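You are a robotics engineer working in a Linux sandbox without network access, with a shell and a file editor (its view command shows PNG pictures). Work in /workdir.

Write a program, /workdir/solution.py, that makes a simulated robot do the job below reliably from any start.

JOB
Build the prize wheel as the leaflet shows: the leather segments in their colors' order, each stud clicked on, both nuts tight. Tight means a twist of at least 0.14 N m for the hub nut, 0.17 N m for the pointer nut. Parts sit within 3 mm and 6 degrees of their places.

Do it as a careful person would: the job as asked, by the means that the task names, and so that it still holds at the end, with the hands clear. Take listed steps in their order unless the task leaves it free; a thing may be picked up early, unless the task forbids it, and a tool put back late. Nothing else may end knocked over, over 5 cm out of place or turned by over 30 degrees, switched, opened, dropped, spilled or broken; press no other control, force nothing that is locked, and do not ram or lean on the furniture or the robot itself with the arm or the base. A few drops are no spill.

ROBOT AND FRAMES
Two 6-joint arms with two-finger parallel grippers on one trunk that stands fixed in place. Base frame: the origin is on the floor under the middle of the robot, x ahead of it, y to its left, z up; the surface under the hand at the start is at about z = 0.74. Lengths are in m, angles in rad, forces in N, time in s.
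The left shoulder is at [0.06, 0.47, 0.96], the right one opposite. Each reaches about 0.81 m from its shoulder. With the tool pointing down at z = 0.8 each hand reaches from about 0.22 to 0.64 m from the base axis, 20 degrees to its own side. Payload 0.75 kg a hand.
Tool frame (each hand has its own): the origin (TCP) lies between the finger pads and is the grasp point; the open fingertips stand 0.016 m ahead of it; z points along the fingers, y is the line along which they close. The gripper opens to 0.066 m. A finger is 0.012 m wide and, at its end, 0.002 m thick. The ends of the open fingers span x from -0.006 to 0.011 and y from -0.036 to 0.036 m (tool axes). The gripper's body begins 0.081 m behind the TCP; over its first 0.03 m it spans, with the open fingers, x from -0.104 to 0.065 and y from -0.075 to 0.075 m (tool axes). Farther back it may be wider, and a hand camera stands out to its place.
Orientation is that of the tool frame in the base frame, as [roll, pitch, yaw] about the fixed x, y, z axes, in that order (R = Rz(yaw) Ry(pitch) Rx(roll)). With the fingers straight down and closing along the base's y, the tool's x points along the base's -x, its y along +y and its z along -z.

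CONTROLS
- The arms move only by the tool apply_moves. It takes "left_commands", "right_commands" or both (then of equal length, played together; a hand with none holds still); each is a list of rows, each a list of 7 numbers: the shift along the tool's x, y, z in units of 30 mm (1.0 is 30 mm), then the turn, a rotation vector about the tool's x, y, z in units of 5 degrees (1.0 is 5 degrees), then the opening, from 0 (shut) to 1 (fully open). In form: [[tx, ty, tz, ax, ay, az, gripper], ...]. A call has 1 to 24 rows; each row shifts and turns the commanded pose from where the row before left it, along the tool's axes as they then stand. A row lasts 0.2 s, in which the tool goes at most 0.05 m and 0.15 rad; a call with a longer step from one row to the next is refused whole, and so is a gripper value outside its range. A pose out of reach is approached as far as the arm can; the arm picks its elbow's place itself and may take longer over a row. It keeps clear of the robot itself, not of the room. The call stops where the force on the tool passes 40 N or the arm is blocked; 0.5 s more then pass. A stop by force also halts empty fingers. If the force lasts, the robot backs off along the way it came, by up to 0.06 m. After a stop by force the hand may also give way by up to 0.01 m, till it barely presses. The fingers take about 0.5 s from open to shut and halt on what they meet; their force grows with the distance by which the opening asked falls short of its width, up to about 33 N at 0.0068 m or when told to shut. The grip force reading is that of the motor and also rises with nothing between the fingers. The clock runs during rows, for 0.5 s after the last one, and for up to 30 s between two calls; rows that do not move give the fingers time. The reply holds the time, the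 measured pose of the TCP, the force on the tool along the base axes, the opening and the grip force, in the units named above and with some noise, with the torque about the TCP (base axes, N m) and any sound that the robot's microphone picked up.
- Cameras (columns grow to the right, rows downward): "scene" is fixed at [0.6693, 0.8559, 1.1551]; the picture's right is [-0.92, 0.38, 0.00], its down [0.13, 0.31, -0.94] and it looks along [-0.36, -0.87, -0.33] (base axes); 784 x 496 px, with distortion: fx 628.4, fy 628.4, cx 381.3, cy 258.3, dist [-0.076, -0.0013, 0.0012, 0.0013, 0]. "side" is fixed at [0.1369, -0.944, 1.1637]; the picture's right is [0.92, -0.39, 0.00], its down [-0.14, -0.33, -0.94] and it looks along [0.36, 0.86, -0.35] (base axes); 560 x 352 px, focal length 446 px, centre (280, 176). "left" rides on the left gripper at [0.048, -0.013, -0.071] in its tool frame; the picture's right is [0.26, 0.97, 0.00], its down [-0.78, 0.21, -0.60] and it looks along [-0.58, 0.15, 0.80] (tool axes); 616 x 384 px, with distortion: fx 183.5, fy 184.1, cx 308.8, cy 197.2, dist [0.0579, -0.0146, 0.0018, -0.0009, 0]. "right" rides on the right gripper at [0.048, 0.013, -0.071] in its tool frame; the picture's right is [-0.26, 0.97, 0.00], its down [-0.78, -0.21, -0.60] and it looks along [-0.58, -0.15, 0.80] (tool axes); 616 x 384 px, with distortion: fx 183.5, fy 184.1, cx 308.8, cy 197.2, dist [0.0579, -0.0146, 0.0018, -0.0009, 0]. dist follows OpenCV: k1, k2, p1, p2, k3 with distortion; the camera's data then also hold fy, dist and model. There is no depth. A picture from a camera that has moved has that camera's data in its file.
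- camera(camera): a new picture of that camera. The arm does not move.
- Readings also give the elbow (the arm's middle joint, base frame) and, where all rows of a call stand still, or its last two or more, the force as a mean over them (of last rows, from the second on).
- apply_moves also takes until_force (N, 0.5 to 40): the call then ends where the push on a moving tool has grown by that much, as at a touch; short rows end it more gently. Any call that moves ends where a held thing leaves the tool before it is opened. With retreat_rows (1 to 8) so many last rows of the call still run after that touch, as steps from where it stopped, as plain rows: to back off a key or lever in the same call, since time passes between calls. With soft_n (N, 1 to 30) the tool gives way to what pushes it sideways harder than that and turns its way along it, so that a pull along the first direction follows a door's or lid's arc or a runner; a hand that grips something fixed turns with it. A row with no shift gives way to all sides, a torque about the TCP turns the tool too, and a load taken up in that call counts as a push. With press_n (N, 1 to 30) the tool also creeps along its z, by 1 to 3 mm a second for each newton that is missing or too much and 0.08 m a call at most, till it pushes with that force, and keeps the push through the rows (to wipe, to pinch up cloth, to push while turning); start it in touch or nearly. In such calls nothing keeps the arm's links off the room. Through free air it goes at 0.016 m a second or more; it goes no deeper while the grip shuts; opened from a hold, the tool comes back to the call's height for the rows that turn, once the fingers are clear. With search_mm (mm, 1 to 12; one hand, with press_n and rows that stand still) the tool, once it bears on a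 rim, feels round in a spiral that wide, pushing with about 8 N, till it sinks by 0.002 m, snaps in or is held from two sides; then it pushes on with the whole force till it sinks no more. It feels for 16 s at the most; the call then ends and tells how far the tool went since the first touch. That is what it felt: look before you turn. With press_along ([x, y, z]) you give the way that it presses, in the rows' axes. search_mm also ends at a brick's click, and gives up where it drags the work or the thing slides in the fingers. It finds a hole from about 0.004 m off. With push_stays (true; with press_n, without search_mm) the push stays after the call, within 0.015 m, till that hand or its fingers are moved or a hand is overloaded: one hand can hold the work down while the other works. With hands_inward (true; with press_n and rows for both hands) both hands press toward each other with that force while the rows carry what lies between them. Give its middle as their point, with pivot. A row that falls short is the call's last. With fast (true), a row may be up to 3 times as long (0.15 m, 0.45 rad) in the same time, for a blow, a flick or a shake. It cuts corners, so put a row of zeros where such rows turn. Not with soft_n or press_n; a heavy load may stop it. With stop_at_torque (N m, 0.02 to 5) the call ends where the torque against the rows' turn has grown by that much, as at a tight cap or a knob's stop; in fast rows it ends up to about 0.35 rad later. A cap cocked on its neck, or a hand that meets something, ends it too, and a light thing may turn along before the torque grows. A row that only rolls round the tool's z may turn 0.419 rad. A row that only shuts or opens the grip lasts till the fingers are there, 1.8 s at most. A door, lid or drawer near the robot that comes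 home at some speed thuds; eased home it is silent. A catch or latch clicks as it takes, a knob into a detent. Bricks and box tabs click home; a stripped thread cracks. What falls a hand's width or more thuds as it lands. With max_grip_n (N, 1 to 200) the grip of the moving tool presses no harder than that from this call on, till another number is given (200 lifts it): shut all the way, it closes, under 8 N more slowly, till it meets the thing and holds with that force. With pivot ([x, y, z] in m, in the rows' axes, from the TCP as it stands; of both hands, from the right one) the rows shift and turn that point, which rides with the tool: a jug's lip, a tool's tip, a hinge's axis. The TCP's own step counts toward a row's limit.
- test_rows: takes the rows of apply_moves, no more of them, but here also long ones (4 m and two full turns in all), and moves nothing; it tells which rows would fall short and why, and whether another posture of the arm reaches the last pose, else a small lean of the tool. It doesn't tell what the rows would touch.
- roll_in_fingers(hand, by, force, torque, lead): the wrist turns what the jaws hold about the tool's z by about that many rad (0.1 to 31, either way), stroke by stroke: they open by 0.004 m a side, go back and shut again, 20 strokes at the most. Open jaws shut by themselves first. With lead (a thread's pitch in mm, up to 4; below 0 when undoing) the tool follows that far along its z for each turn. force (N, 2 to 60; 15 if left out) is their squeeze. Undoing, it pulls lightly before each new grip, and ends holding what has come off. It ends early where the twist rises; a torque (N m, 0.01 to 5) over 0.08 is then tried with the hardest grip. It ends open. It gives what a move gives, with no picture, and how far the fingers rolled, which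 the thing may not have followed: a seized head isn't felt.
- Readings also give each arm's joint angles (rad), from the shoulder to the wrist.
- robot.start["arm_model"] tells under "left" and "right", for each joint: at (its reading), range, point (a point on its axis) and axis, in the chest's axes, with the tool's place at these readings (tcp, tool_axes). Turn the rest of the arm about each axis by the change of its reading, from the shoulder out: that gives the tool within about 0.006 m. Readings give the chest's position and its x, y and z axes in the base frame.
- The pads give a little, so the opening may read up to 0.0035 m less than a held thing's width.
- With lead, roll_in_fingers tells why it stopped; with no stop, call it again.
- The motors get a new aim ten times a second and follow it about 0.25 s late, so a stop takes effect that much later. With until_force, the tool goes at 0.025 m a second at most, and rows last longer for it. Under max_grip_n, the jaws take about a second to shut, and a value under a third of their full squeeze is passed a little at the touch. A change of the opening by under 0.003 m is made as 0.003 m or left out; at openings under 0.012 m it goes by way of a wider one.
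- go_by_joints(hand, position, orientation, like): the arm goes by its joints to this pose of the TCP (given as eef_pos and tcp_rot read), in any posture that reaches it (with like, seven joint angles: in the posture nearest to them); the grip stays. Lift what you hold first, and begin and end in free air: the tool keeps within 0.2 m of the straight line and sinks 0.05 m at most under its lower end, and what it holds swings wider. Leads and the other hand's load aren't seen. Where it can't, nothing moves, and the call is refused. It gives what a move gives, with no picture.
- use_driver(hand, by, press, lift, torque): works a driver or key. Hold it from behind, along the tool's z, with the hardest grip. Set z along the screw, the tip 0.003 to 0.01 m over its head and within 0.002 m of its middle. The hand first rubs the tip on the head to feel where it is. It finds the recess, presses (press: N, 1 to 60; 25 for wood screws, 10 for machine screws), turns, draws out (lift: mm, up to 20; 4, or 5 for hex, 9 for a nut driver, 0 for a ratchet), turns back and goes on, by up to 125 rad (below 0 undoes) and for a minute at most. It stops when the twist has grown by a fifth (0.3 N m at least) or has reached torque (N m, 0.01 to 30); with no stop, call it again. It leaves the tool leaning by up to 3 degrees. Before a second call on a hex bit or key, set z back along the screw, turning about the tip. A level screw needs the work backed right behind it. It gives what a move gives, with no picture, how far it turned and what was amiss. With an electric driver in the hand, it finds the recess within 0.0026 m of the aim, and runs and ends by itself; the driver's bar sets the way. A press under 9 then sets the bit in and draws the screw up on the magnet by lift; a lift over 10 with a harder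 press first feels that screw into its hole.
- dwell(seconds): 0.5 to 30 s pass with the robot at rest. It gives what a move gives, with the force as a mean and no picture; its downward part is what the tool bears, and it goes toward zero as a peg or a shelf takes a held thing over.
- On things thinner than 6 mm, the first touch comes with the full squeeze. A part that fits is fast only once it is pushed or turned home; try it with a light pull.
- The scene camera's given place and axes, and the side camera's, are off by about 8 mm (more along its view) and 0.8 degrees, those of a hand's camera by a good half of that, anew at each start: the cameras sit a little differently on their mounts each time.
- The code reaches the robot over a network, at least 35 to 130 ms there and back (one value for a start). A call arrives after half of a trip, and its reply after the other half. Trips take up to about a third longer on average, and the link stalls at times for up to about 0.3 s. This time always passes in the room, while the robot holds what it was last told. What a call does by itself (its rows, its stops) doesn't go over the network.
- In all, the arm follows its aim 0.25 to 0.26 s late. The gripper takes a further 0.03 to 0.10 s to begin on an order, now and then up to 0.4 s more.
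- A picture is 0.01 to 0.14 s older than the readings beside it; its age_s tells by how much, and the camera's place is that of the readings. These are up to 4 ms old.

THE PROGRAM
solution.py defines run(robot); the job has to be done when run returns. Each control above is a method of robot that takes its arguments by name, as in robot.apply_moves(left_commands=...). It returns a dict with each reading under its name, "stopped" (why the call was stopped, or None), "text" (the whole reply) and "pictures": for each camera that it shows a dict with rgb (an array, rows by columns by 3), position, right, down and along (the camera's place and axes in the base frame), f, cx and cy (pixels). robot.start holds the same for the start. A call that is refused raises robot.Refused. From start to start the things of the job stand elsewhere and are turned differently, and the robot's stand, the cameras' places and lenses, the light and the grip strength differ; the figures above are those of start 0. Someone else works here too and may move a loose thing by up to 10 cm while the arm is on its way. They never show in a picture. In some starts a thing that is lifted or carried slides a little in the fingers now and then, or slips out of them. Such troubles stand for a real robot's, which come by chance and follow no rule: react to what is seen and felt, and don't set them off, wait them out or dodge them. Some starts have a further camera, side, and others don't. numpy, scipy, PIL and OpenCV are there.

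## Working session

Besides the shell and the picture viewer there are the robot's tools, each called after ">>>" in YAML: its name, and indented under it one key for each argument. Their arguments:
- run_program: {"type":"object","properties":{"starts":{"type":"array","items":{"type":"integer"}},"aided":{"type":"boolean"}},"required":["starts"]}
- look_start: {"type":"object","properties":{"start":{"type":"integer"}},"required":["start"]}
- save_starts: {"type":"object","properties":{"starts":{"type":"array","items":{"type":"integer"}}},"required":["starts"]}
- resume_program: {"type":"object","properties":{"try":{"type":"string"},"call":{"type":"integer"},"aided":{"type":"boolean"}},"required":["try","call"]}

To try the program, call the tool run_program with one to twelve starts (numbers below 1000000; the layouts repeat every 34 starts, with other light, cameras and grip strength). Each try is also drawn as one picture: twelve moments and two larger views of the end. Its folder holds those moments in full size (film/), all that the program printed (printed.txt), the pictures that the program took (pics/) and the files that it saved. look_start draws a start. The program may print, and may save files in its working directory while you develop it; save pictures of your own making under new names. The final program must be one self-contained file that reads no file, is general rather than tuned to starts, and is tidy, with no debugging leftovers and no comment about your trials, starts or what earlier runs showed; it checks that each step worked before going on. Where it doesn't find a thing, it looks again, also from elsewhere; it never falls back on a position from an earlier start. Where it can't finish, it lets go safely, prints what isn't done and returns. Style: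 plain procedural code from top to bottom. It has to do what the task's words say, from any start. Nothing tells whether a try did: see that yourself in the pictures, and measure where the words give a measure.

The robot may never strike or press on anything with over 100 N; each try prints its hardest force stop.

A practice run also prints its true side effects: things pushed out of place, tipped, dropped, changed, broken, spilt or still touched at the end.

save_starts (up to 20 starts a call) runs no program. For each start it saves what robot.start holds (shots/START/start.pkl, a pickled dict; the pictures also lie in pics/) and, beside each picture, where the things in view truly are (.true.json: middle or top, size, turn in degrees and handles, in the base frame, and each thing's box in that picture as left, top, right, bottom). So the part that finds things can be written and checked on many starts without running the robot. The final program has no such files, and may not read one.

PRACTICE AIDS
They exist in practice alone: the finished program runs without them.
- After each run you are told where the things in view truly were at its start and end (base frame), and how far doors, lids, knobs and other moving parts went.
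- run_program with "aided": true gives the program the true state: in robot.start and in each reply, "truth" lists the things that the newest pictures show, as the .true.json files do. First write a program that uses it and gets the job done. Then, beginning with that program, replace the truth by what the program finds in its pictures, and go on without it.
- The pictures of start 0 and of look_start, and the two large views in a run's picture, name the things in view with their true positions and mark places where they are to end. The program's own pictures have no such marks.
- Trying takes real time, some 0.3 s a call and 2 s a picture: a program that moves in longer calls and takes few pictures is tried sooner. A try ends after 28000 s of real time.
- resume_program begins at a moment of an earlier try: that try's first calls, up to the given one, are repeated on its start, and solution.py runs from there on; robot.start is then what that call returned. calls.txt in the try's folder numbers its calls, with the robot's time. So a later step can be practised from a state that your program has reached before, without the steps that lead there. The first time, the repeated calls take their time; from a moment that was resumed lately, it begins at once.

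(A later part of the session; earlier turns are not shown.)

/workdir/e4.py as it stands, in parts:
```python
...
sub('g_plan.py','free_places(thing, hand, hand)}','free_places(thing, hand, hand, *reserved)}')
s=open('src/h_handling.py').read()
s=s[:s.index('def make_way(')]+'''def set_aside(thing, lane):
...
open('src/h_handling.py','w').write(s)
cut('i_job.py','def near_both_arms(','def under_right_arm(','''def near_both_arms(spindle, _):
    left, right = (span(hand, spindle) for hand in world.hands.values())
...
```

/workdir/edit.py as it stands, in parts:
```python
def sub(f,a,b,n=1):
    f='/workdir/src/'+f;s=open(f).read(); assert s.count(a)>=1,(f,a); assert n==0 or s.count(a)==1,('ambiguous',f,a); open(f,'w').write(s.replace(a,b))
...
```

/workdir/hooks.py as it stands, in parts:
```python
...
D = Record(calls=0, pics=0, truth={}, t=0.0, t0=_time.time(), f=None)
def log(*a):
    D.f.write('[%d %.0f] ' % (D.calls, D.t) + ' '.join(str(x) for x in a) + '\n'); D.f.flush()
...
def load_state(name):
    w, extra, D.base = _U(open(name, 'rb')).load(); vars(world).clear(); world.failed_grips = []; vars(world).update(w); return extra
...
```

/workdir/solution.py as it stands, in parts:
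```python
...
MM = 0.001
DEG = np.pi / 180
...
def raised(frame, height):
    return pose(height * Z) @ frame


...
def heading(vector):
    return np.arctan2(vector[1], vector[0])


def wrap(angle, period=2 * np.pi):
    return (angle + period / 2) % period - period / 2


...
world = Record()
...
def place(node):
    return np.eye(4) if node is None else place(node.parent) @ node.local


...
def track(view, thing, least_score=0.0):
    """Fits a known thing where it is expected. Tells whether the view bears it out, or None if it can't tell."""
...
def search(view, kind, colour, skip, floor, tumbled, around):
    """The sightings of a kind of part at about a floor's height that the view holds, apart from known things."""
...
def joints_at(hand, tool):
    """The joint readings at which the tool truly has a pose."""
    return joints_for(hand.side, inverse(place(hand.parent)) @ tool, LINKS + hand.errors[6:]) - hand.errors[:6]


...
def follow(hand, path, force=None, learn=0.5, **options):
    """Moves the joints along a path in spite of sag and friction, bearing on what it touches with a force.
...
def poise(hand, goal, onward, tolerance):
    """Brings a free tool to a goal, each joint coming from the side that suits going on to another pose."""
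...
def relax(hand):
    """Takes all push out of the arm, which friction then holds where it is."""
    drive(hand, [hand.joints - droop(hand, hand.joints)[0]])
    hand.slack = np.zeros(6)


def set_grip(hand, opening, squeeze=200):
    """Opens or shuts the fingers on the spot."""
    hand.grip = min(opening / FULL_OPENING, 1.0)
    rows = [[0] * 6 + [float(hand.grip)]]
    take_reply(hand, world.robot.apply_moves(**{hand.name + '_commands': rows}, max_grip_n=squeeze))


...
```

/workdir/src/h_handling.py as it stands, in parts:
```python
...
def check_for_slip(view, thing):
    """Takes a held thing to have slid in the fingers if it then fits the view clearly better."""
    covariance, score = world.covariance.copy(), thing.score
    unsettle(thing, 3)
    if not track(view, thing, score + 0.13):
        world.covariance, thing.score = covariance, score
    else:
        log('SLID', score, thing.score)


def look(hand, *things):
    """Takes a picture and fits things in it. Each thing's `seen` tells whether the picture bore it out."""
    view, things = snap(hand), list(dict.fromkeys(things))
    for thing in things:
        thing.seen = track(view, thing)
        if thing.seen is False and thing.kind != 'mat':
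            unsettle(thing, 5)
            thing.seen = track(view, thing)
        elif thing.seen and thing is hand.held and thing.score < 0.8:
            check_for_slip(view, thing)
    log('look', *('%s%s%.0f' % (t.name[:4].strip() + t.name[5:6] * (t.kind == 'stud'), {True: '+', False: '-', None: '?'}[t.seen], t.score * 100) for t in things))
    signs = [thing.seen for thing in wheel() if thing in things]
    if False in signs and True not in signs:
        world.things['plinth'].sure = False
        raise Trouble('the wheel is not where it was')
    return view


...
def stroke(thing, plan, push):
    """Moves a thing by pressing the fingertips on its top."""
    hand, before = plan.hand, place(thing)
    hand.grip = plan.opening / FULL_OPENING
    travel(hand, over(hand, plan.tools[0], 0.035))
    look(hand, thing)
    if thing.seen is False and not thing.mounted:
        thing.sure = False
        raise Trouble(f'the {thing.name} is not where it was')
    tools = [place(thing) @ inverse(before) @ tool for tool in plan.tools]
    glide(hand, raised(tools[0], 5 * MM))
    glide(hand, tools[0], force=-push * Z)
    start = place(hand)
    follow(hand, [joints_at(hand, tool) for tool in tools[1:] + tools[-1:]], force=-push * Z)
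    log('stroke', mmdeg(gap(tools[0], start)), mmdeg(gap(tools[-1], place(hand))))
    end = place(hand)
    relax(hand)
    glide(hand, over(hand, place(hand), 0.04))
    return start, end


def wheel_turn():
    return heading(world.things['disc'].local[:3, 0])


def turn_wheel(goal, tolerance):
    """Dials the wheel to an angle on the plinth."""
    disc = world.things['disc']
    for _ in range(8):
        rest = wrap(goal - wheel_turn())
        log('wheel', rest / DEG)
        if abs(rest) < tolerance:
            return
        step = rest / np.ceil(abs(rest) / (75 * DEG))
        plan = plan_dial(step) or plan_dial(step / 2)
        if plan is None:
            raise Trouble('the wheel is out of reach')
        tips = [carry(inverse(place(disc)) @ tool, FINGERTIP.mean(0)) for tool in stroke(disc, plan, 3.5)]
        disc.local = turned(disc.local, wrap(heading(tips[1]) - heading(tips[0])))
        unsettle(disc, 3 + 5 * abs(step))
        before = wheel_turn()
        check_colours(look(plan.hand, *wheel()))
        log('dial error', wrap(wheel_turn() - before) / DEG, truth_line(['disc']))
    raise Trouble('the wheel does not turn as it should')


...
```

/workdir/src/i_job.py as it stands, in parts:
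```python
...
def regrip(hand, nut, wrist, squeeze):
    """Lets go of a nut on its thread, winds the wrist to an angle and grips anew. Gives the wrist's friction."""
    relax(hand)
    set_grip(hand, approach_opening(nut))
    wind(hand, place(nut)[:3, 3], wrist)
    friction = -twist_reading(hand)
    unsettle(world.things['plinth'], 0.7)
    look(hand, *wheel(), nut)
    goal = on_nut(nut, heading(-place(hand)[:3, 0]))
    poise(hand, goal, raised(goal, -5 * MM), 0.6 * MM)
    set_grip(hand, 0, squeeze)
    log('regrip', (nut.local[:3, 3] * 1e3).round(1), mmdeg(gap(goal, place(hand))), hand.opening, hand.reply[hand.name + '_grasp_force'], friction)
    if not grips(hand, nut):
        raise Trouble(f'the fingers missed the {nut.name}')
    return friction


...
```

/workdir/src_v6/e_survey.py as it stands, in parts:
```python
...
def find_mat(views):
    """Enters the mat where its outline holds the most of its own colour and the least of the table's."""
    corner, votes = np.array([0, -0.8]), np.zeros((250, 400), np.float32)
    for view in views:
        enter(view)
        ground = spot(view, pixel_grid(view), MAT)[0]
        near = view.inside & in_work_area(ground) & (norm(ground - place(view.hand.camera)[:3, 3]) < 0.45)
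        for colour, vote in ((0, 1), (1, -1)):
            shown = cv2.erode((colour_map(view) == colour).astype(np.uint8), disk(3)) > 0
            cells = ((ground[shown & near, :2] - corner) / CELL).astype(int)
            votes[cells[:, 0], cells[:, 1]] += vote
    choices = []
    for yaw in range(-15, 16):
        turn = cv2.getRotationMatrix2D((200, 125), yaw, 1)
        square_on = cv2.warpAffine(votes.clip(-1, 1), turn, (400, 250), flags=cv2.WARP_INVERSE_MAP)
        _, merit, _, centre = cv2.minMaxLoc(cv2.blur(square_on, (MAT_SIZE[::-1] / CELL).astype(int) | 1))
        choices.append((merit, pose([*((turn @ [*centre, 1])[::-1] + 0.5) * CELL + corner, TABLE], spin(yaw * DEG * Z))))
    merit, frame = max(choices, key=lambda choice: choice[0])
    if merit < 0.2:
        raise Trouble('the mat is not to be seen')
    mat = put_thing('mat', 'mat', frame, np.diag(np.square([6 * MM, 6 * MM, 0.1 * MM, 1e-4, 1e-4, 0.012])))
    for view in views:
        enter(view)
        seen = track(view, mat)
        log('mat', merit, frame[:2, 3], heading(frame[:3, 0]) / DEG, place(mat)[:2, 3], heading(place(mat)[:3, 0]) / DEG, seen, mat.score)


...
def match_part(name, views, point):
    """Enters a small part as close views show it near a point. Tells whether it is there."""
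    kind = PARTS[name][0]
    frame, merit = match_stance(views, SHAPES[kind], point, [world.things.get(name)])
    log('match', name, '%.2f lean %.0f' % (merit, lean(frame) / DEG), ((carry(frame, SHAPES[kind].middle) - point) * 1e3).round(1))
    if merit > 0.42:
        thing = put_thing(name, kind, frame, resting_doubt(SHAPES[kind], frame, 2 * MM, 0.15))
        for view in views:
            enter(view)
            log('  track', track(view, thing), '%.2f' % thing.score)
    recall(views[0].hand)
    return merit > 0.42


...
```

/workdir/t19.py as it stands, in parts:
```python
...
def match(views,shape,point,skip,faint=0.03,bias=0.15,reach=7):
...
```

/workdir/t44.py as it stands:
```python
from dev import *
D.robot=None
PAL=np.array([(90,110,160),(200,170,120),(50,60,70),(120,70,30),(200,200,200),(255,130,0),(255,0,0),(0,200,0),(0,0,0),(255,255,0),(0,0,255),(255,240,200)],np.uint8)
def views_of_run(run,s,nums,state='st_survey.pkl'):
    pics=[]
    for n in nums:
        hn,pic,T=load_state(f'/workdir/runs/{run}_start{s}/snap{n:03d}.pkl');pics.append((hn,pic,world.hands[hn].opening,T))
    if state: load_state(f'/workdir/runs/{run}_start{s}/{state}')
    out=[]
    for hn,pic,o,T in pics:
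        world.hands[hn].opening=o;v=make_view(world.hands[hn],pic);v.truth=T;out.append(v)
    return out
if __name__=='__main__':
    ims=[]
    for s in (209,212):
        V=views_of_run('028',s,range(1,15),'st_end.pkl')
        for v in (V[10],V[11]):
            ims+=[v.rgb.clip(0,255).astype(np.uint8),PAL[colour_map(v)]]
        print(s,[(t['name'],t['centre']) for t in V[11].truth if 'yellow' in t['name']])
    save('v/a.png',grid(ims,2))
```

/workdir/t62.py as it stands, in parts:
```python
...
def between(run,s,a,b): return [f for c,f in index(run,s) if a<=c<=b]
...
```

View /workdir/runs/036_start302/film.png

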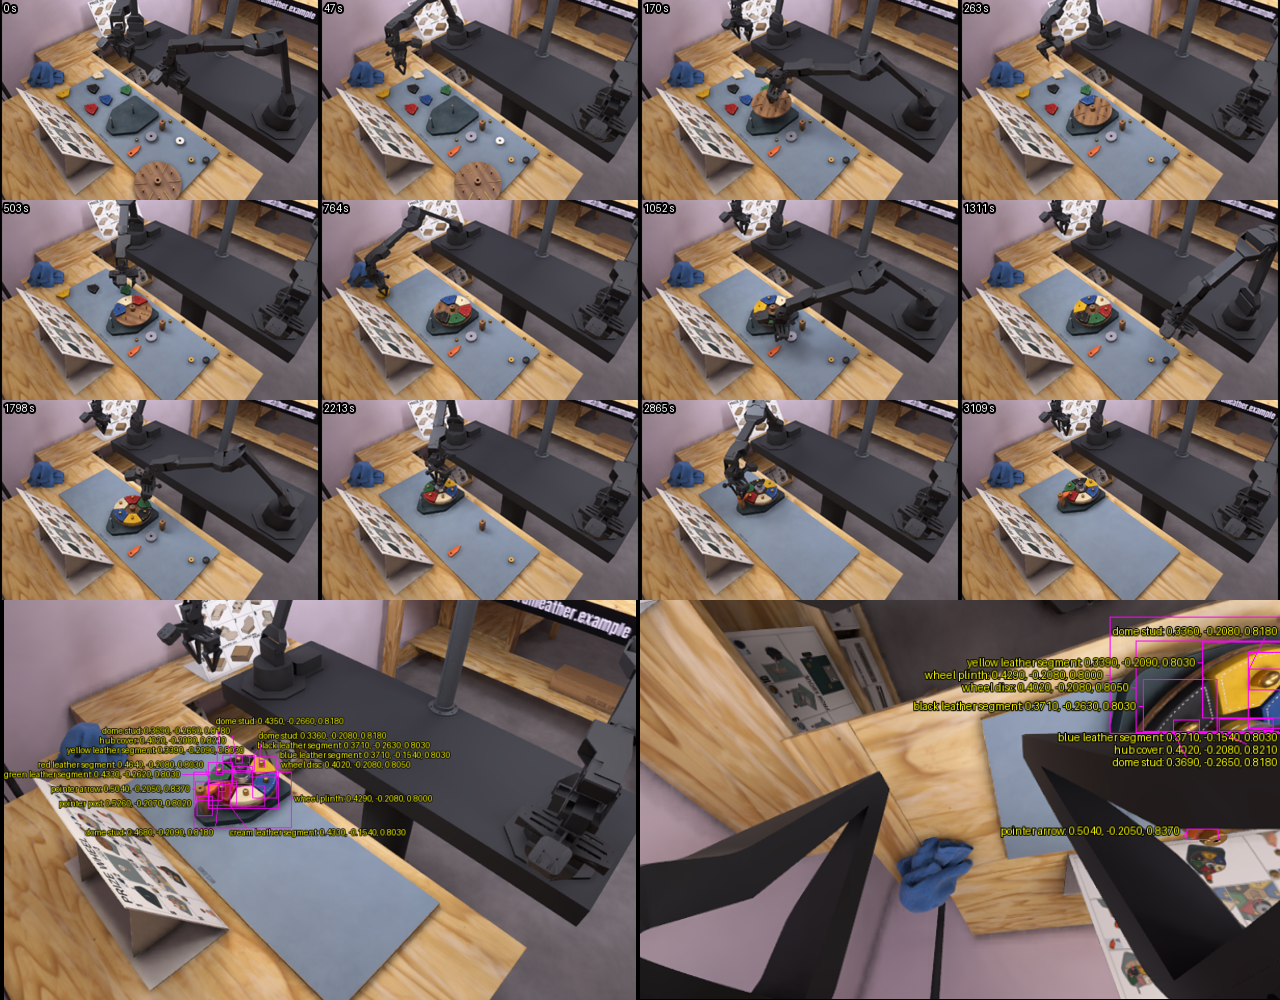

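```bash
cd /workdir && tail -42 runs/036_start302/log.txt | grep -v "poise\|swing" | cut -c1-220; for s in 272 274 275 276 277 279 280 281 283 296 302 305; do echo == $s; grep "tighten\|stroke True" runs/036_start$s/log.txt | cut -c1-200; done
```

```text
[1640 2993] look plin-52 disc+51 blue?86 crea+78 red+63 gree+81 blac+68 yell?68 cove+88 poin+93
[1640 2993] LEFT pointer nut [-0.4  0.6  1.1 -0.1  0.  -0. ] T:[-21.  -5. -14.] y-90 t0 z[0.832, 0.842]
[1641 3000] STATE pointer nut_on call 1641
[1645 3007] look plin+71 disc+51 blue+76 crea+93 red+72 gree?81 blac?68 yell?68 cove+79 poin+80
[1653 3021] regrip [124.6  -0.   90.2] [-3.  -0.1  3.4 -0.3 -0.4 -0.1] 0.0236 10.8 0.15
[1654 3023]    REPLY apply_moves {'stop_at_torque': 0.06} ['stopped in row 3 (right hand): the torque grew by the amount asked; the commanded pose is now the measured one']
[1654 3023] stroke True 0.04 0.09015846206621629 -0.19 [7.3 5.3 2.8] 0.0234
[1658 3028] look plin?71 disc+68 blue?76 crea+88 red+80 gree?81 blac?68 yell?68 cove+67 poin+84
[1663 3037] regrip [124.4  -0.3  89.7] [ 0.1  0.2 -1.2 -0.3 -0.3  0.2] 0.023 28.0 -0.11
[1672 3044] tighten [0.   0.2  0.13 0.11 0.13 0.04 0.05 0.05 0.   0.05] 0.26598641921978106 0.0224
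[1676 3047] look plin?71 disc+61 blue?76 crea+74 red+84 gree?81 blac?68 yell?68 cove?67 poin+79
[1678 3051] regrip [124.3  -0.3  89.6] [-0.6  1.3  1.6  0.1 -0.1 -0.1] 0.0224 27.7 -0.04
[1690 3061] tighten [0.   0.01 0.06 0.08 0.16 0.26 0.26 0.28 0.04 0.09 0.09 0.09 0.07] 0.3568741761766404 0.0224
[1694 3064] look plin+97 disc?61 blue?76 crea+73 red+61 gree?81 blac?68 yell?68 cove?67 poin+82
[1698 3070] regrip [124.3   0.   89.7] [-0.6  0.6  0.5  0.  -0.1 -0.1] 0.0224 27.7 0.06
[1707 3078] tighten [0.   0.24 0.18 0.18 0.19 0.18 0.15 0.14 0.11 0.08] 0.25671206359884874 0.023
[1710 3081] STATE pointer nut call 1710
[1712 3084] look plin+95 disc+56 blue+87 crea+75 red+62 gree+84 blac?68 yell?68 cove+55 arro+66 post+59 hub+61 poin+78 stud1+90 stud2?92 stud3+93 stud4?99 stud5?71 stud6+88
[1712 3084] colours [1.9 0.  0.  0.  0.  0. ]
[1714 3090] look plin+99 disc+73 blue+68 crea+74 red+93 gree+73 blac+84 yell+84 cove+58 arro+79 post?59 hub+74 poin?78 stud1+88 stud2+88 stud3+78 stud4+89 stud5?71 stud6+76
[1714 3090] colours [4.1 0.  0.1 0.  0.  0. ]
[1717 3099] look plin+90 disc+69 blue+71 crea+85 red+70 gree+83 blac?84 yell?84 cove+67 arro+64 post-55 hub+73 poin+89 stud1+66 stud2+91 stud3+74 stud4?89 stud5?71 stud6+86
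[1717 3099] colours [2.5 0.  0.  0.  0.2 0. ]
[1719 3105] look plin+98 disc+73 blue+73 crea+75 red+77 gree+80 blac+77 yell+83 cove+69 arro+71 post+84 hub+67 poin+74 stud1+65 stud2+81 stud3+56 stud4+89 stud5+75 stud6?86
[1719 3105] colours [4.1 0.  0.  0.  0.  0. ]
[1719 3105] wheel 0.3158744996852682
[1720 3109] END 316 pics 4353 s real
== 272
[1175 1985] stroke True 0.01 0.08064618895503398 -0.31 [5.5 5.5 3.1] 0.0289
[1189 2005] tighten [0.   0.25 0.3 ] 0.046524584990884965 0.0283
[1399 2433] stroke True 0.79 0.0896 0.02 [-1.8 -0.9 -0.1] 0.0
[1422 2463] tighten [0.   0.14 0.15 0.12 0.18 0.13 0.22 0.2  0.26 0.25 0.25] 0.2908487925182543 0.0229
[1440 2482] tighten [0.   0.27 0.19 0.21 0.19 0.08 0.11 0.12 0.06 0.03] 0.26800623652518035 0.0226
[1457 2499] tighten [0.   0.04 0.04 0.08 0.1  0.15 0.28 0.29 0.35] 0.22628592016545532 0.0226
== 274
[1320 2242] stroke True 0.03 0.07860599171814871 -0.22 [-1.  -0.8  0.3] 0.0293
[1337 2264] tighten [0.   0.08 0.13 0.21 0.26 0.27] 0.13987364673261804 0.0283
[1670 2925] tighten [0.   0.13 0.1  0.07 0.1  0.06 0.04 0.07 0.09] 0.23967448373513145 0.0226
[1683 2946] stroke True 0.01 0.09029230156138618 -0.12 [11.8  7.2  3.2] 0.0229
[1705 2972] tighten [0.   0.16 0.19 0.14 0.16 0.12 0.12 0.08 0.02 0.08 0.08] 0.2894306668926129 0.0226
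[1723 2992] tighten [0.   0.14 0.19 0.24 0.26 0.31 0.29] 0.16468218324649003 0.0226
== 275
[1117 1960] stroke True 0.65 0.07975295130873261 -0.32 [-3.4 -1.2 -1.2] 0.0285
[1136 1983] tighten [0.   0.13 0.16 0.18 0.21 0.23 0.24 0.23 0.15 0.13 0.18] 0.2928487774611449 0.0283
[1150 1997] tighten [0.   0.18 0.23 0.22 0.23 0.23 0.38] 0.16308985881915344 0.0281
[1429 2548] stroke True 0.52 0.0906977560546874 0.03 [-3.7 -3.1 -1.1] 0.0
[1451 2573] tighten [0.   0.22 0.22 0.18 0.17 0.14 0.08 0.16 0.16 0.2  0.29] 0.2827312933936814 0.0223
[1469 2592] tighten [0.   0.22 0.25 0.25 0.25 0.26 0.32] 0.17038301338851597 0.0223
== 276
[1073 1859] stroke True 0.02 0.0797078741625666 -0.42 [1.6 2.3 2.5] 0.029
[1088 1879] tighten [0.   0.2  0.23 0.23 0.54] 0.09600229136144944 0.0281
[1321 2349] tighten [0.   0.18 0.22 0.3  0.26 0.19 0.24 0.25 0.23 0.19 0.16] 0.2918036697604899 0.0224
[1334 2361] tighten [0.   0.1  0.09 0.13 0.17 0.24 0.29 0.33] 0.19575257581333716 0.0224
== 277
[1110 2001] stroke True 0.81 0.0799466277880381 -0.22 [0.6 0.4 1.8] 0.0272
[1125 2025] tighten [0.   0.28 0.25] 0.05312255975749891 0.0285
[1392 2557] stroke True 0.83 0.09075231792342456 0.02 [-8.3 -6.  -1.7] 0.0
[1414 2587] tighten [0.   0.1  0.09 0.18 0.18 0.2  0.25 0.29 0.26 0.32] 0.2565819314946165 0.0227
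== 279
[1011 1839] stroke True 0.04 0.07991603550077891 -0.23 [1.2 0.7 0.6] 0.0291
[1024 1858] tighten [0.  0.5] 0.007727199322670519 0.0282
[1250 2308] tighten [ 0.   -0.02 -0.04 -0.02 -0.01  0.01  0.   -0.02  0.02] 0.23520397499679435 0.0227
[1281 2380] stroke True 0.24 0.0896 -0.05 [-9.1 -7.  -0.5] 0.0
[1296 2397] tighten [0.   0.04 0.1  0.19 0.15 0.26 0.12 0.3  0.31] 0.21851463522916192 0.0224
== 280
[842 1504] stroke True 0.01 0.079708950900351 -0.13 [2.3 2.9 1.1] 0.0291
[853 1520] tighten [0.   0.26 0.24] 0.05260592511552309 0.0288
[1078 1984] tighten [0.   0.14 0.17 0.26 0.17 0.24 0.26 0.24 0.3  0.33] 0.25982771724596965 0.0225
== 281
[941 1699] stroke True 0.28 0.0800537638630402 -0.17 [ 0.3  1.9 -0.3] 0.0288
[953 1714] tighten [0.   0.37 0.45] 0.0398561246286574 0.0286
[1229 2284] stroke True 0.33 0.09004045130773616 0.0 [ 0.1  1.4 -0.6] 0.0
[1246 2302] tighten [0.   0.17 0.07 0.07 0.09 0.1  0.08 0.05 0.01 0.1  0.12] 0.286373066552675 0.0223
[1263 2320] tighten [0.   0.15 0.16 0.18 0.28 0.23 0.27 0.25 0.33] 0.22422636557347836 0.0226
== 283
[986 1753] stroke True 0.09 0.07994863466644267 -0.26 [2.8 3.  1.8] 0.0292
[995 1765] tighten [0.   0.28 0.29] 0.0480263567797935 0.0288
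[1210 2218] tighten [0.   0.21 0.2  0.2  0.26 0.31 0.3 ] 0.16703370443281096 0.0225
== 296
[1033 1780] stroke True 0.67 0.07954199966159514 -0.21 [5.1 2.1 1.6] 0.0285
[1044 1798] tighten [0.   0.21 0.39] 0.039642248581775896 0.0288
[1308 2319] stroke True 0.24 0.0896 0.0 [-11.9  -3.9  -1.1] 0.0005
[1330 2343] tighten [0.   0.18 0.15 0.07 0.11 0.12 0.09 0.1  0.21 0.22 0.18] 0.2921251348969892 0.0222
[1345 2360] tighten [0.   0.24 0.28 0.31] 0.07808764955628739 0.0222
== 302
[1383 2454] stroke True 0.01 0.07981883383071081 -0.18 [3.9 4.2 1.3] 0.0287
[1397 2473] tighten [0.   0.18 0.21 0.21 0.23 0.3 ] 0.1305150583101531 0.0289
[1635 2987] stroke True 0.45 0.09022295894835382 0.03 [2.1 0.4 0.4] 0.0
[1654 3023] stroke True 0.04 0.09015846206621629 -0.19 [7.3 5.3 2.8] 0.0234
[1672 3044] tighten [0.   0.2  0.13 0.11 0.13 0.04 0.05 0.05 0.   0.05] 0.26598641921978106 0.0224
[1690 3061] tighten [0.   0.01 0.06 0.08 0.16 0.26 0.26 0.28 0.04 0.09 0.09 0.09 0.07] 0.3568741761766404 0.0224
[1707 3078] tighten [0.   0.24 0.18 0.18 0.19 0.18 0.15 0.14 0.11 0.08] 0.25671206359884874 0.023
== 305
[1290 2272] stroke True 0.33 0.0791347108240909 0.07 [ 0.2  1.4 -0.5] 0.0
[1301 2286] tighten [0.   0.24 0.22 0.23 0.29] 0.10449692924710408 0.0289
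[1528 2744] tighten [ 0.    0.    0.01  0.01  0.   -0.01 -0.01  0.    0.03] 0.23145376981231014 0.0226
[1562 2806] tighten [0.   0.2  0.18 0.24 0.23 0.26 0.28 0.32] 0.19225920794030682 0.0222
```

```bash
cd /workdir && for x in "274 1395 1470" "279 1250 1275" "302 1135 1175" "302 478 530"; do set -- $x; echo == $x; awk -v a=$2 -v b=$3 '{c=substr($1,2)+0; if(c>=a&&c<=b)print}' runs/036_start$1/log.txt | grep -v "poise\|swing" | cut -c1-200; done
```

```text
== 274 1395 1470
[1397 2357] look plin+84 disc+53 blue?59 crea?85 red+73 gree?69 blac?82 yell?75 cove?64 post+79
[1397 2357] LEFT post [ 0.4  0.2 -1.1  0.1 -0.  -0. ] T:[-0.  2.  1.] y7 t0 z[0.772, 0.832]
[1397 2357] PLAN arrow None
[1397 2357] RELAY arrow left 10 2.262147134046906 [ 0.372 -0.031  0.752]
[1400 2367] look arro+85 mat+100
[1404 2373] look arro+85
[1411 2384] grasp arrow [ 0.2 -0.3  0.9 -0.1  0.2 -0.1] short -0.9 way [ 0.  0. 20.]
[1414 2386] look arro-52
[1414 2386] held 0.0242 [-0.1  0.   1.4  0.2  0.1 -0.2]
[1415 2388]    REPLY apply_moves {} ['stopped in row 1 (left hand): the held thing left the tool; the commanded pose is now the measured one']
[1415 2388] TROUBLE the left arm was stopped in row 1 (left hand): the held thing left the tool; the commanded pose is now the measured one
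[1420 2396] look mat+99
[1423 2402] look mat+100
[1423 2402] located arrow [0.582 0.195 0.757] lean 0 T:[-2.  2.  0.] y-89 t0 z[0.752, 0.762]
[1423 2402] PLAN arrow None
[1423 2402] RELAY arrow left 10 2.3638689810932028 [ 0.372 -0.031  0.752]
[1425 2407] look arro+88 mat+100
[1428 2412] look arro+83
[1436 2423] grasp arrow [-0.2 -0.5 -1.  -0.  -0.3 -0.2] short 1.0 way [ 0.  0. 20.]
[1439 2425] look arro+81
[1439 2425] held 0.023 [-1.   0.2  0.1  0.2  0.2 -0.4]
[1440 2428]    REPLY apply_moves {} ['heard: thud', 'stopped in row 6 (left hand): the held thing left the tool; the commanded pose is now the measured one']
[1440 2428] TROUBLE the left arm was stopped in row 6 (left hand): the held thing left the tool; the commanded pose is now the measured one
[1445 2435] look mat+99
[1448 2441] look mat+97
[1451 2450] look mat+100
[1453 2454] look mat+99
[1455 2459] look mat+100
[1458 2468] look mat+99
[1461 2475] look mat+100
[1461 2475] located arrow [0.616 0.156 0.757] lean 0 T:[-2.  2.  0.] y-173 t0 z[0.752, 0.762]
[1461 2475] PLAN arrow None
[1461 2475] RELAY arrow left -40 6.12745526054424 [ 0.348 -0.031  0.752]
[1463 2481] look arro+95 mat+99
[1466 2486] look arro+84
[1469 2490] grasp arrow [ 0.7  0.6 -0.8  0.  -0.  -0.2] short 1.0 way [ 0.  0. 20.]
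== 279 1250 1275
[1250 2308] tighten [ 0.   -0.02 -0.04 -0.02 -0.01  0.01  0.   -0.02  0.02] 0.23520397499679435 0.0227
[1254 2314] look plin+75 disc+64 blue+70 crea?65 red+64 gree?79 blac+65 yell?88 cove+80 poin+75
[1260 2324] regrip [125.6  -0.2  90.6] [-1.8 -0.1  1.3 -0.2 -0.5 -0.1] 0.023 11.3 0.09
[1262 2341] stroke False 0.83 0.0897679003612348 0.13 [11.7  6.7 -2. ] 0.0099
[1263 2342]    REPLY apply_moves {} ['stopped in row 1 (right hand): the held thing left the tool; the commanded pose is now the measured one']
[1263 2342] TROUBLE the right arm was stopped in row 1 (right hand): the held thing left the tool; the commanded pose is now the measured one
[1267 2348] look plin+70 disc+66 blue?70 crea+74 red+57 gree+79 blac+68 yell?88 cove+68 poin+94
[1267 2348] LEFT pointer nut [-0.3 -2.6 -1.9  1.  -0.3 -0. ] T:[-27.   2. -11.] y-86 t0 z[0.832, 0.842]
[1268 2353] STATE pointer nut_on call 1268
[1272 2360] look plin+79 disc+70 blue+82 crea?74 red+79 gree?79 blac+70 yell?88 cove+83 poin+66
== 302 1135 1175
[1136 1951] look cove+57 mat+97
[1138 1954] look cove+65
[1146 1966] grasp cover [ 0.8 -0.6  0.9 -0.1  0.2  0.3] short -0.9 way [ 0.  0. 20.]
[1149 1968] look cove+70
[1149 1968] held 0.0511 [ 1.3 -0.7  0.8 -0.4 -0.7  0.2]
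[1150 1971]    REPLY apply_moves {} ['stopped in row 4 (left hand): the held thing left the tool; the commanded pose is now the measured one']
[1150 1971] TROUBLE the left arm was stopped in row 4 (left hand): the held thing left the tool; the commanded pose is now the measured one
[1155 1977] look mat+100
[1157 1983] look mat+98
[1157 1983] located cover [0.477 0.099 0.761] lean 0 T:[ 4. -4.  0.] y-81 t0 z[0.752, 0.77]
[1157 1983] PLAN cover ('right', 45, 0, np.float64(6.13))
[1157 1983] RELAY cover left 5 1.3549654785810719 [ 0.37  -0.02   0.752]
[1159 1988] look cove+62 mat+97
[1161 1991] look cove+64
[1166 1999] grasp cover [-1.1 -0.3 -0.7  0.2 -0.1 -0. ] short 0.8 way [ 0.  0. 20.]
[1169 2002] look cove+69
[1169 2002] held 0.05 [-0.6  0.7 -0.4  0.1 -0.4  0.4]
[1171 2006] look cove+70 mat+99
[1173 2008] put down [-0.8 -0.1 -0.4  0.1 -0.1 -0. ]
== 302 478 530
[479 760] look yell+88
[487 773] grasp yellow [ 1.9 -0.7 -3.7  0.5  0.8  0. ] short 3.7 way [ 0.  0. 20.]
[488 774] on short 2.2 [ 2.4 -0.4  3.5]
[491 777] look yell+85
[491 777] held 0.0547 [-0.2  0.6 -1.9  1.2  0.9  0.4]
[491 777] STATE yellow_held call 491
[493 782] look yell+92 plin+81 disc+70 blue+94 crea+69 red+71 gree?77 blac?82
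[493 782] TROUBLE the yellow has slid in the fingers
[497 789] look yell+92 mat+99
[499 791] put down [ 1.   0.6 -0.5 -0.3  0.1 -0. ]
[503 794] look yell+92
[505 799] look mat+99
[507 804] look mat+98
[507 804] located yellow [ 0.486 -0.234  0.759] lean 0 T:[ 0. -3.  0.] y-60 t0 z[0.752, 0.766]
[507 804] PLAN yellow ('right', 0, 0, np.float64(1.16))
[509 810] look yell+77 mat+96
[511 812] look yell+90
[518 824] grasp yellow [ 0.9  0.7 -0.3  0.1  0.1  0.4] short 0.3 way [ 0.  0. 20.]
[521 826] look yell+90
[521 826] held 0.0547 [-0.1  1.4 -0.4  0.7  0.8  0.6]
[521 826] STATE yellow_held call 521
[523 830] look yell+87 plin+82 disc+71 blue+93 crea+68 red+70 gree?77 blac?82
[526 835] look yell+88 plin+78 disc+64 blue+90 crea?68 red-48 gree?77 blac?82
```

```bash
cd /workdir && cat > t88.py <<'E'
from t62 import *
import sys
for s in (302,272,274,275,276,277,279,280,281,283,296,305):
    l=[l for l in open(f'runs/036_start{s}/log.txt') if 'STATE arrow call' in l][0];c=int(l[1:].split()[0])
    o=[]
    for f in between('036',s,c,99999):
        hn,pic,T=load_state(f);g=lambda n:[t for t in T if n in t['name']]
        if g('arrow') and g('plinth'): o.append('%d:%d/t%d'%(D.base,(g('arrow')[0]['yaw']-g('plinth')[0]['yaw']+180)%360-180,g('arrow')[0]['tilt']))
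    print(s,' '.join(o))
E
python3 t88.py
```

```text
302 1490:0/t5 1494:0/t5 1497:0/t5 1500:0/t5 1502:0/t5 1504:0/t5 1514:0/t5 1516:0/t5 1522:0/t5 1525:0/t5 1528:0/t5 1532:0/t5 1535:0/t5 1539:0/t5 1562:0/t5 1577:0/t5 1586:0/t5 1595:0/t5 1604:0/t4 1619:-1/t2 1630:-1/t0 1640:-1/t0 1645:-1/t0 1658:-6/t0 1676:-6/t0 1694:-5/t0 1712:-5/t0 1714:-5/t0 1717:-5/t0 1719:-5/t0
272 1266:1/t4 1271:1/t4 1274:1/t4 1277:1/t4 1280:1/t4 1282:1/t4 1287:1/t4 1289:1/t4 1295:0/t4 1298:0/t4 1300:0/t4 1306:0/t4 1309:0/t4 1311:0/t4 1319:0/t5 1332:0/t5 1343:0/t5 1352:0/t5 1367:0/t5 1376:0/t4 1389:0/t2 1404:0/t0 1426:0/t0 1444:0/t0 1462:0/t0 1464:0/t0
274 1518:0/t5 1522:0/t5 1525:0/t5 1528:0/t5 1530:0/t5 1532:0/t5 1540:0/t5 1542:0/t5 1548:0/t5 1551:0/t5 1553:0/t5 1557:0/t5 1560:0/t5 1562:0/t5 1565:0/t5 1574:0/t5 1583:0/t5 1596:0/t5 1607:0/t5 1618:0/t4 1633:0/t2 1644:0/t0 1655:-1/t0 1674:-1/t0 1687:-1/t0 1709:-1/t0 1728:-1/t0 1730:-1/t0 1733:-1/t0
275 1276:0/t5 1280:0/t5 1283:0/t5 1286:0/t5 1288:0/t5 1290:0/t5 1296:0/t5 1298:0/t5 1304:0/t5 1307:0/t5 1310:0/t5 1321:0/t5 1324:0/t5 1326:0/t5 1333:0/t5 1343:0/t4 1353:0/t5 1367:0/t5 1382:0/t5 1397:0/t4 1406:0/t2 1419:0/t0 1433:0/t0 1455:0/t0 1474:-1/t0 1476:-1/t0 1479:-1/t0
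276 1180:-1/t5 1184:-1/t5 1187:-1/t5 1190:-1/t5 1193:-1/t5 1195:-1/t5 1200:-1/t5 1202:-1/t5 1208:0/t5 1211:0/t5 1213:0/t5 1219:0/t5 1222:0/t5 1224:0/t5 1236:0/t5 1248:0/t5 1259:0/t5 1272:0/t5 1281:0/t4 1296:-1/t2 1309:-1/t0 1325:-1/t0 1339:-1/t0 1341:-1/t0 1344:-1/t0
277 1249:0/t5 1253:0/t5 1256:0/t5 1259:0/t5 1261:0/t5 1263:0/t5 1273:0/t5 1275:0/t5 1281:0/t5 1284:0/t5 1287:0/t5 1293:0/t5 1296:0/t5 1298:0/t5 1313:0/t5 1328:0/t5 1341:1/t5 1352:0/t5 1367:0/t4 1382:-1/t2 1397:-1/t0 1419:-1/t0 1421:-1/t0 1424:-1/t0
279 1112:0/t5 1116:0/t5 1119:0/t5 1122:0/t5 1125:0/t5 1127:0/t5 1131:0/t5 1133:0/t5 1139:0/t5 1142:0/t5 1144:0/t5 1155:0/t5 1158:0/t5 1160:0/t5 1163:0/t5 1176:0/t5 1185:0/t5 1198:0/t5 1211:0/t5 1223:0/t4 1234:0/t2 1254:0/t2 1267:0/t0 1272:0/t0 1285:0/t0 1301:0/t0 1303:0/t0 1306:0/t0 1308:0/t0
280 937:0/t5 942:0/t5 945:0/t5 948:0/t5 950:0/t5 952:0/t5 958:0/t5 960:0/t5 966:0/t5 969:0/t5 971:0/t5 975:0/t5 978:0/t5 980:0/t5 989:0/t5 1000:0/t5 1011:0/t5 1022:0/t5 1037:0/t4 1048:-1/t2 1061:-1/t0 1083:-1/t0 1085:-1/t0 1088:-1/t0 1090:-1/t0
281 1039:0/t5 1043:0/t5 1046:0/t5 1049:0/t5 1051:0/t5 1053:0/t5 1062:0/t5 1064:0/t5 1070:0/t5 1073:0/t5 1075:0/t5 1083:0/t5 1086:0/t5 1088:0/t5 1112:0/t5 1120:0/t5 1132:0/t5 1141:0/t5 1154:0/t5 1165:0/t5 1180:0/t4 1194:0/t2 1205:0/t0 1220:0/t0 1233:0/t0 1250:0/t0 1268:0/t0 1270:0/t0
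283 1079:0/t5 1083:0/t5 1086:0/t5 1089:0/t5 1092:0/t5 1094:0/t5 1100:0/t5 1102:0/t5 1108:0/t5 1111:0/t5 1113:0/t5 1117:0/t5 1120:0/t5 1122:0/t5 1142:0/t5 1153:0/t5 1162:0/t5 1173:0/t5 1182:0/t4 1191:0/t2 1202:-1/t0 1215:-1/t0 1217:-1/t0 1220:-1/t0 1222:-1/t0
296 1151:0/t5 1155:0/t5 1158:0/t5 1161:0/t5 1164:0/t5 1166:0/t5 1177:0/t5 1179:0/t5 1185:0/t5 1188:0/t5 1191:0/t5 1195:0/t5 1198:0/t5 1200:0/t5 1208:0/t5 1224:0/t5 1239:0/t5 1254:0/t5 1269:0/t5 1280:0/t4 1293:0/t2 1305:0/t0 1312:0/t0 1334:0/t0 1350:0/t0 1352:0/t0
305 1399:0/t4 1403:0/t4 1406:0/t4 1409:0/t4 1411:0/t4 1414:0/t4 1423:0/t4 1425:0/t4 1431:0/t4 1434:0/t4 1436:0/t4 1442:0/t5 1445:0/t5 1448:0/t5 1457:0/t5 1466:0/t5 1475:0/t5 1484:0/t5 1499:0/t4 1514:0/t2 1532:0/t2 1547:-1/t0 1567:-1/t0 1569:-1/t0 1572:-1/t0 1574:-1/t0 1580:-1/t0
```

```bash
cd /workdir && for x in "274 660 790" "305 740 900"; do set -- $x; echo == $x; awk -v a=$2 -v b=$3 '{c=substr($1,2)+0; if(c>=a&&c<=b)print}' runs/036_start$1/log.txt | grep -v "poise\|swing\|track" | cut -c1-150; done
```

```text
== 274 660 790
[661 1108] look stud4+83 plin+94 disc+46 blue+59 crea+73 red+90 gree?69 blac?75 yell+62
[665 1115] ready [-1.1  1.  11.3 -0.  -0.   0.2]
[666 1116] touch [-1.4 -0.6  8.3 -0.3 -0.1  0.1]
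[669 1119] look stud4+84 plin+95 disc+46 blue+60 crea+57 red+92 gree?69 blac?75 yell+62
[678 1132] ready [ 1.6  0.7 13.2  0.2 -0.2 -0.2]
[679 1133] touch [ 1.7 -1.6  8.4 -0.2 -0.4 -0.2]
[682 1136] look stud4+87 plin+92 disc+48 blue+68 crea+76 red+85 gree?69 blac?75 yell?62
[685 1140] ready [-1.  -1.3 12.6  0.2 -0.3 -0.2]
[686 1142] touch [-1.4 -2.5  8.5 -0.2 -0.4 -0.3]
[689 1145] look stud4+88 plin+95 disc+47 blue+58 crea+75 red+91 gree?69 blac?75 yell+69
[696 1154] look stud4+88 plin+90 disc+64 blue+73 crea+74 red+91 gree?69 blac?75 yell?69
[703 1165] ready [ 0.5  1.1 12.6 -0.1  0.   0. ]
[704 1166] touch [ 0.  -0.3  8.4 -0.5 -0.2  0. ]
[708 1171] look stud4+87 plin+90 disc+46 blue+73 crea+72 red+92 gree?69 blac?75 yell?69
[714 1179] ready [ 1.9 -0.7 13.8 -0.1 -0.   0.2]
[715 1181] touch [ 2.1 -2.6  8.5 -0.4 -0.3  0.2]
[718 1184] look stud4+88 plin+90 disc+45 blue+74 crea+71 red+93 gree?69 blac?75 yell?69
[728 1199] ready [-0.2 -2.  12.4 -0.  -0.3 -0.1]
[729 1200] touch [-0.9 -2.3  8.4  0.1 -0.1 -0.1]
[732 1203] look stud4+90 plin+88 disc+49 blue+55 crea+76 red+92 gree?69 blac?75 yell?69
[734 1207] ready [-0.3  2.  12.4  0.1  0.   0.1]
[735 1208] touch [-0.1  0.8  8.2 -0.1 -0.1 -0. ]
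[739 1213] look stud4+89 plin+86 disc+47 blue+66 crea+73 red+88 gree?69 blac?75 yell?69
[747 1223] look stud4+84 plin+84 disc+46 blue+65 crea+72 red+93 gree?69 blac?75 yell?69
[750 1227] ready [-1.9 -0.1 12.4 -0.1  0.1 -0.2]
[751 1229] touch [-1.2 -2.1  8.7 -0.4 -0.1 -0.1]
[752 1230] TROUBLE the stud 4 does not find its pin
[756 1236] look stud4+93 mat?88
[758 1238] put down [ 0.7 -0.4  0.   0.2  0.1  0. ]
[762 1242] look stud4+95
[764 1247] look mat?88
[766 1253] look mat+91
[768 1258] look mat+100
[768 1258] match stud 4 1.02 lean 0 [ 0.  -1.  -0.5]
[768 1258] located stud 4 [0.428 0.25  0.76 ] lean 0 T:[-1.  1. -1.] y27 t0 z[0.752, 0.767]
[768 1258] PLAN stud 4 ('left', 0, 0, np.float64(1.0))
[771 1268] look stud4+96 mat+97
[773 1271] look stud4+98
[774 1273] grasp stud 4 [ 1.3 -0.1  0.2 -0.1  0.3 -0. ] short -0.2 way [ 0.  0. 20.]
[777 1275] look stud4+86
[777 1275] held 0.0149 [ 1.1 -1.   0.8 -0.4 -0.6  0.7]
[777 1275] STATE stud 4_held call 777
[779 1278] look stud4+74 plin+82 disc+51 blue+57 crea+55 red+60 gree?69 blac+71 yell+78
[781 1282] look stud4+73 plin+78 disc+53 blue+65 crea+72 red+87 gree?69 blac?71 yell?78
[789 1293] look stud4+82 plin+82 disc+52 blue+57 crea+70 red+90 gree?69 blac+61 yell+78
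== 305 740 900
[740 1281] touch [ 0.3 -1.4  8.  -0.3 -0.   0.2]
[743 1284] look stud5+71 plin+90 disc+57 blue+56 crea?94 red?70 gree?91 blac+60 yell+69
[757 1305] ready [ 0.4  1.1 11.7  0.  -0.1  0.2]
[758 1306] touch [ 0.7 -0.1  7.8 -0.3 -0.2  0.1]
[761 1309] look stud5+79 plin+90 disc+60 blue+62 crea?94 red?70 gree?91 blac+67 yell+67
[761 1309] ready [ 0.8 -0.9 12.4  0.1 -0.2 -0.3]
[762 1311] touch [ 1.2 -1.8  7.4 -0.  -0.3 -0.3]
[765 1314] look stud5+78 plin+90 disc+58 blue+58 crea?94 red?70 gree?91 blac+64 yell+67
[765 1314] ready [-1.1 -0.7 12.  -0.1  0.   0.2]
[766 1316] touch [-0.8 -1.6  7.6 -0.1 -0.   0.2]
[770 1321] look stud5+77 plin+91 disc+60 blue+60 crea?94 red?70 gree?91 blac+64 yell+69
[771 1324] ready [ 1.5  0.1 14.3 -0.2 -0.1  0.1]
[772 1325] touch [ 2.6 -1.4  7.3 -0.4 -0.2  0.1]
[775 1328] look stud5+75 plin+91 disc+60 blue+55 crea?94 red?70 gree?91 blac+65 yell+71
[789 1351] ready [ 0.3 -1.4 11.8 -0.   0.1  0.1]
[790 1352] touch [ 0.1 -1.9  7.1 -0.2  0.   0.1]
[793 1355] look stud5+96 plin+91 disc+62 blue+62 crea?94 red+58 gree?91 blac+64 yell+73
[799 1365] ready [-0.7  1.5 12.7  0.3  0.1 -0.1]
[800 1366] touch [-0.3  0.1  7.7 -0.  -0.1 -0.1]
[803 1369] look stud5+91 plin+91 disc+56 blue+62 crea?94 red?58 gree?91 blac+62 yell+69
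[809 1378] ready [ 1.   0.9 13.8 -0.2  0.1 -0.1]
[810 1380] touch [ 1.2  0.5  7.3 -0.3 -0.1 -0.1]
[815 1387] look stud5+71 plin+90 disc+63 blue+58 crea?94 red+60 gree?91 blac+70 yell+66
[823 1397] look stud5+93 plin+87 disc+60 blue+61 crea?94 red?60 gree?91 blac+68 yell+69
[830 1409] ready [-0.3 -1.9 13.5 -0.1 -0.2  0.1]
[831 1410] touch [-0.2 -3.4  7.4 -0.3 -0.3  0.1]
[834 1413] look stud5+78 plin+89 disc+61 blue+58 crea?94 red?60 gree?91 blac+67 yell+67
[844 1429] ready [-0.4  0.6 12.8 -0.2  0.2  0.3]
[845 1430] touch [-0.3 -0.2  7.2 -0.4  0.   0.4]
[848 1433] look stud5+79 plin+91 disc+61 blue+60 crea?94 red?60 gree?91 blac+66 yell+69
[848 1433] ready [ 1.5 -1.  13.  -0.   0.1  0. ]
[849 1435] touch [ 1.7 -1.3  6.3 -0.1 -0.1  0.1]
[850 1436] bear [ 2.3 -2.4  6.  -0.4 -0.2  0.1]
[851 1437] TROUBLE the stud 5 does not find its pin
[855 1444] look stud5+85 mat+71
[857 1446] put down [ 0.6 -1.2  0.2  0.1  0.2 -0. ]
[861 1449] look stud5+98
[866 1458] look mat+98
[869 1465] look mat+79
[872 1471] look mat+96
[872 1471] match stud 5 1.03 lean 0 [-1.   0.  -0.5]
[872 1471] located stud 5 [0.349 0.129 0.76 ] lean 0 T:[-1.  1. -1.] y-33 t0 z[0.752, 0.767]
[872 1471] PLAN stud 5 ('left', 10, 0, np.float64(2.11))
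[875 1485] look stud5+98 mat+70
[877 1488] look stud5+97
[884 1499] grasp stud 5 [-0.1 -0.5  0.4 -0.   0.   0.1] short -0.4 way [ 0.  0. 20.]
[887 1501] look stud5+96
[887 1501] held 0.0137 [ 0.3 -0.4  0.9 -0.1 -0.1  0.3]
[887 1501] STATE stud 5_held call 887
[889 1504] look stud5+84 plin+90 disc+67 blue+85 crea?94 red?60 gree?91 blac+72 yell+93
[892 1509] look stud5+79 plin+92 disc+68 blue+82 crea?94 red?60 gree?91 blac+68 yell+88
[900 1522] ready [-0.2  0.2 14.1 -0.1  0.   0.1]
```

```bash
cd /workdir && python3 - <<'E'
from edit import *
sub('e_survey.py',"""            log('  track', track(view, thing), '%.2f' % thing.score)
""","""            track(view, thing)
""")
sub('e_survey.py',"""        seen = track(view, mat)
        log('mat', merit, frame[:2, 3], heading(frame[:3, 0]) / DEG, place(mat)[:2, 3], heading(place(mat)[:3, 0]) / DEG, seen, mat.score)
""","""        track(view, mat)
""")
sub('h_handling.py',"""        world.covariance, thing.score = covariance, score
    else:
        log('SLID', score, thing.score)
""","""        world.covariance, thing.score = covariance, score
    log('slip check', score, thing.score)
""")
sub('h_handling.py',"""        before = wheel_turn()
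""","""        D.before = wheel_turn()
""")
sub('h_handling.py',"wrap(wheel_turn() - before)","wrap(wheel_turn() - D.before)")
sub('h_handling.py',"""    start = place(hand)
    follow(hand, [joints_at(hand, tool) for tool in tools[1:] + tools[-1:]], force=-push * Z)
""","""    start = place(hand)
    follow(hand, [joints_at(hand, tool) for tool in tools[1:] + tools[-1:]], force=-push * Z)
""")
sub('i_job.py',"""    poise(hand, goal, raised(goal, -5 * MM), 0.6 * MM)
    set_grip(hand, 0, squeeze)
""","""    poise(hand, goal, raised(goal, -5 * MM), 0.6 * MM)
    relax(hand)
    set_grip(hand, 0, squeeze)
""")
E
cat > final.py <<'E'
"""Writes the final program: the sources without their logging lines."""
import glob,re,ast,sys
text=''.join(open(f).read() for f in sorted(glob.glob('/workdir/src/*.py')))
lines=[l for l in text.split('\n') if not re.match(r'\s*(log\(|mark\(|off = lambda|D\.)',l)]
out='\n'.join(lines);ast.parse(out)
assert not re.search(r'(?<![\w.])(log|mark|mmdeg|truth_\w+|off)\(|\bD\.',out)
open(sys.argv[1] if sys.argv[1:] else '/workdir/solution.py','w').write(out)
for i,l in enumerate(lines):
    if len(l)>120: print(i+1,len(l),l)
print(len(lines),'lines')
E
python3 final.py /tmp/final.py; python3 -m pyflakes /tmp/final.py 2>&1 | head; cat lint.py
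```

```text
914 121         choices.append((merit, pose([*((turn @ [*centre, 1])[::-1] + 0.5) * CELL + corner, TABLE], spin(yaw * DEG * Z))))
926 122     rim = [(4, y, 7) for y in range(-200, 201, 20)] + [(0.577 * z, y, z) for z in range(10, 100, 10) for y in (-203, 203)]
937 121         weight = cv2.remap(open_pixels(view, blockers(view), 5), pixels, None, cv2.INTER_NEAREST) * (seen[..., 2] > 0.02)
1444 124     return min(strain(hand, pose(frame[:3, 3], tool_axes(heading(way * frame[:3, 2]), -way * 45 * DEG))) for way in (1, -1))
1464 121             choices.append((cost + (first ** 2 + last ** 2) / 1500 + 0.5 * bool(aside), (yaw, aside, first), last, tool))
1661 125     return find_part(name, views_of(point, 0.035 + SHAPES[kind].radius, (-60, 60), *landmarks), max(floor, MAT), True, point)
2467 lines
python3.13: No module named pyflakes
import ast,sys,builtins,symtable
src=open(sys.argv[1] if len(sys.argv)>1 else 'solution.py').read()
top=symtable.symtable(src,'s','exec');G={s.get_name() for s in top.get_symbols() if s.is_assigned() or s.is_imported() or s.is_namespace()}|set(dir(builtins))
used=set()
def walk(t):
    for s in t.get_symbols():
        if s.is_referenced() and (s.is_global() or t is top):
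            used.add(s.get_name())
            if s.get_name() not in G: print('undefined',s.get_name(),'in',t.get_name())
        elif t is not top and s.is_assigned() and not s.is_referenced() and s.get_name()!='_' and not any(s.get_name() in [x.get_name() for x in c.get_symbols()] for c in t.get_children()): print('unused local',s.get_name(),'in',t.get_name())
    for c in t.get_children(): walk(c)
walk(top)
print('unused',sorted(G-used-set(dir(builtins))))
```

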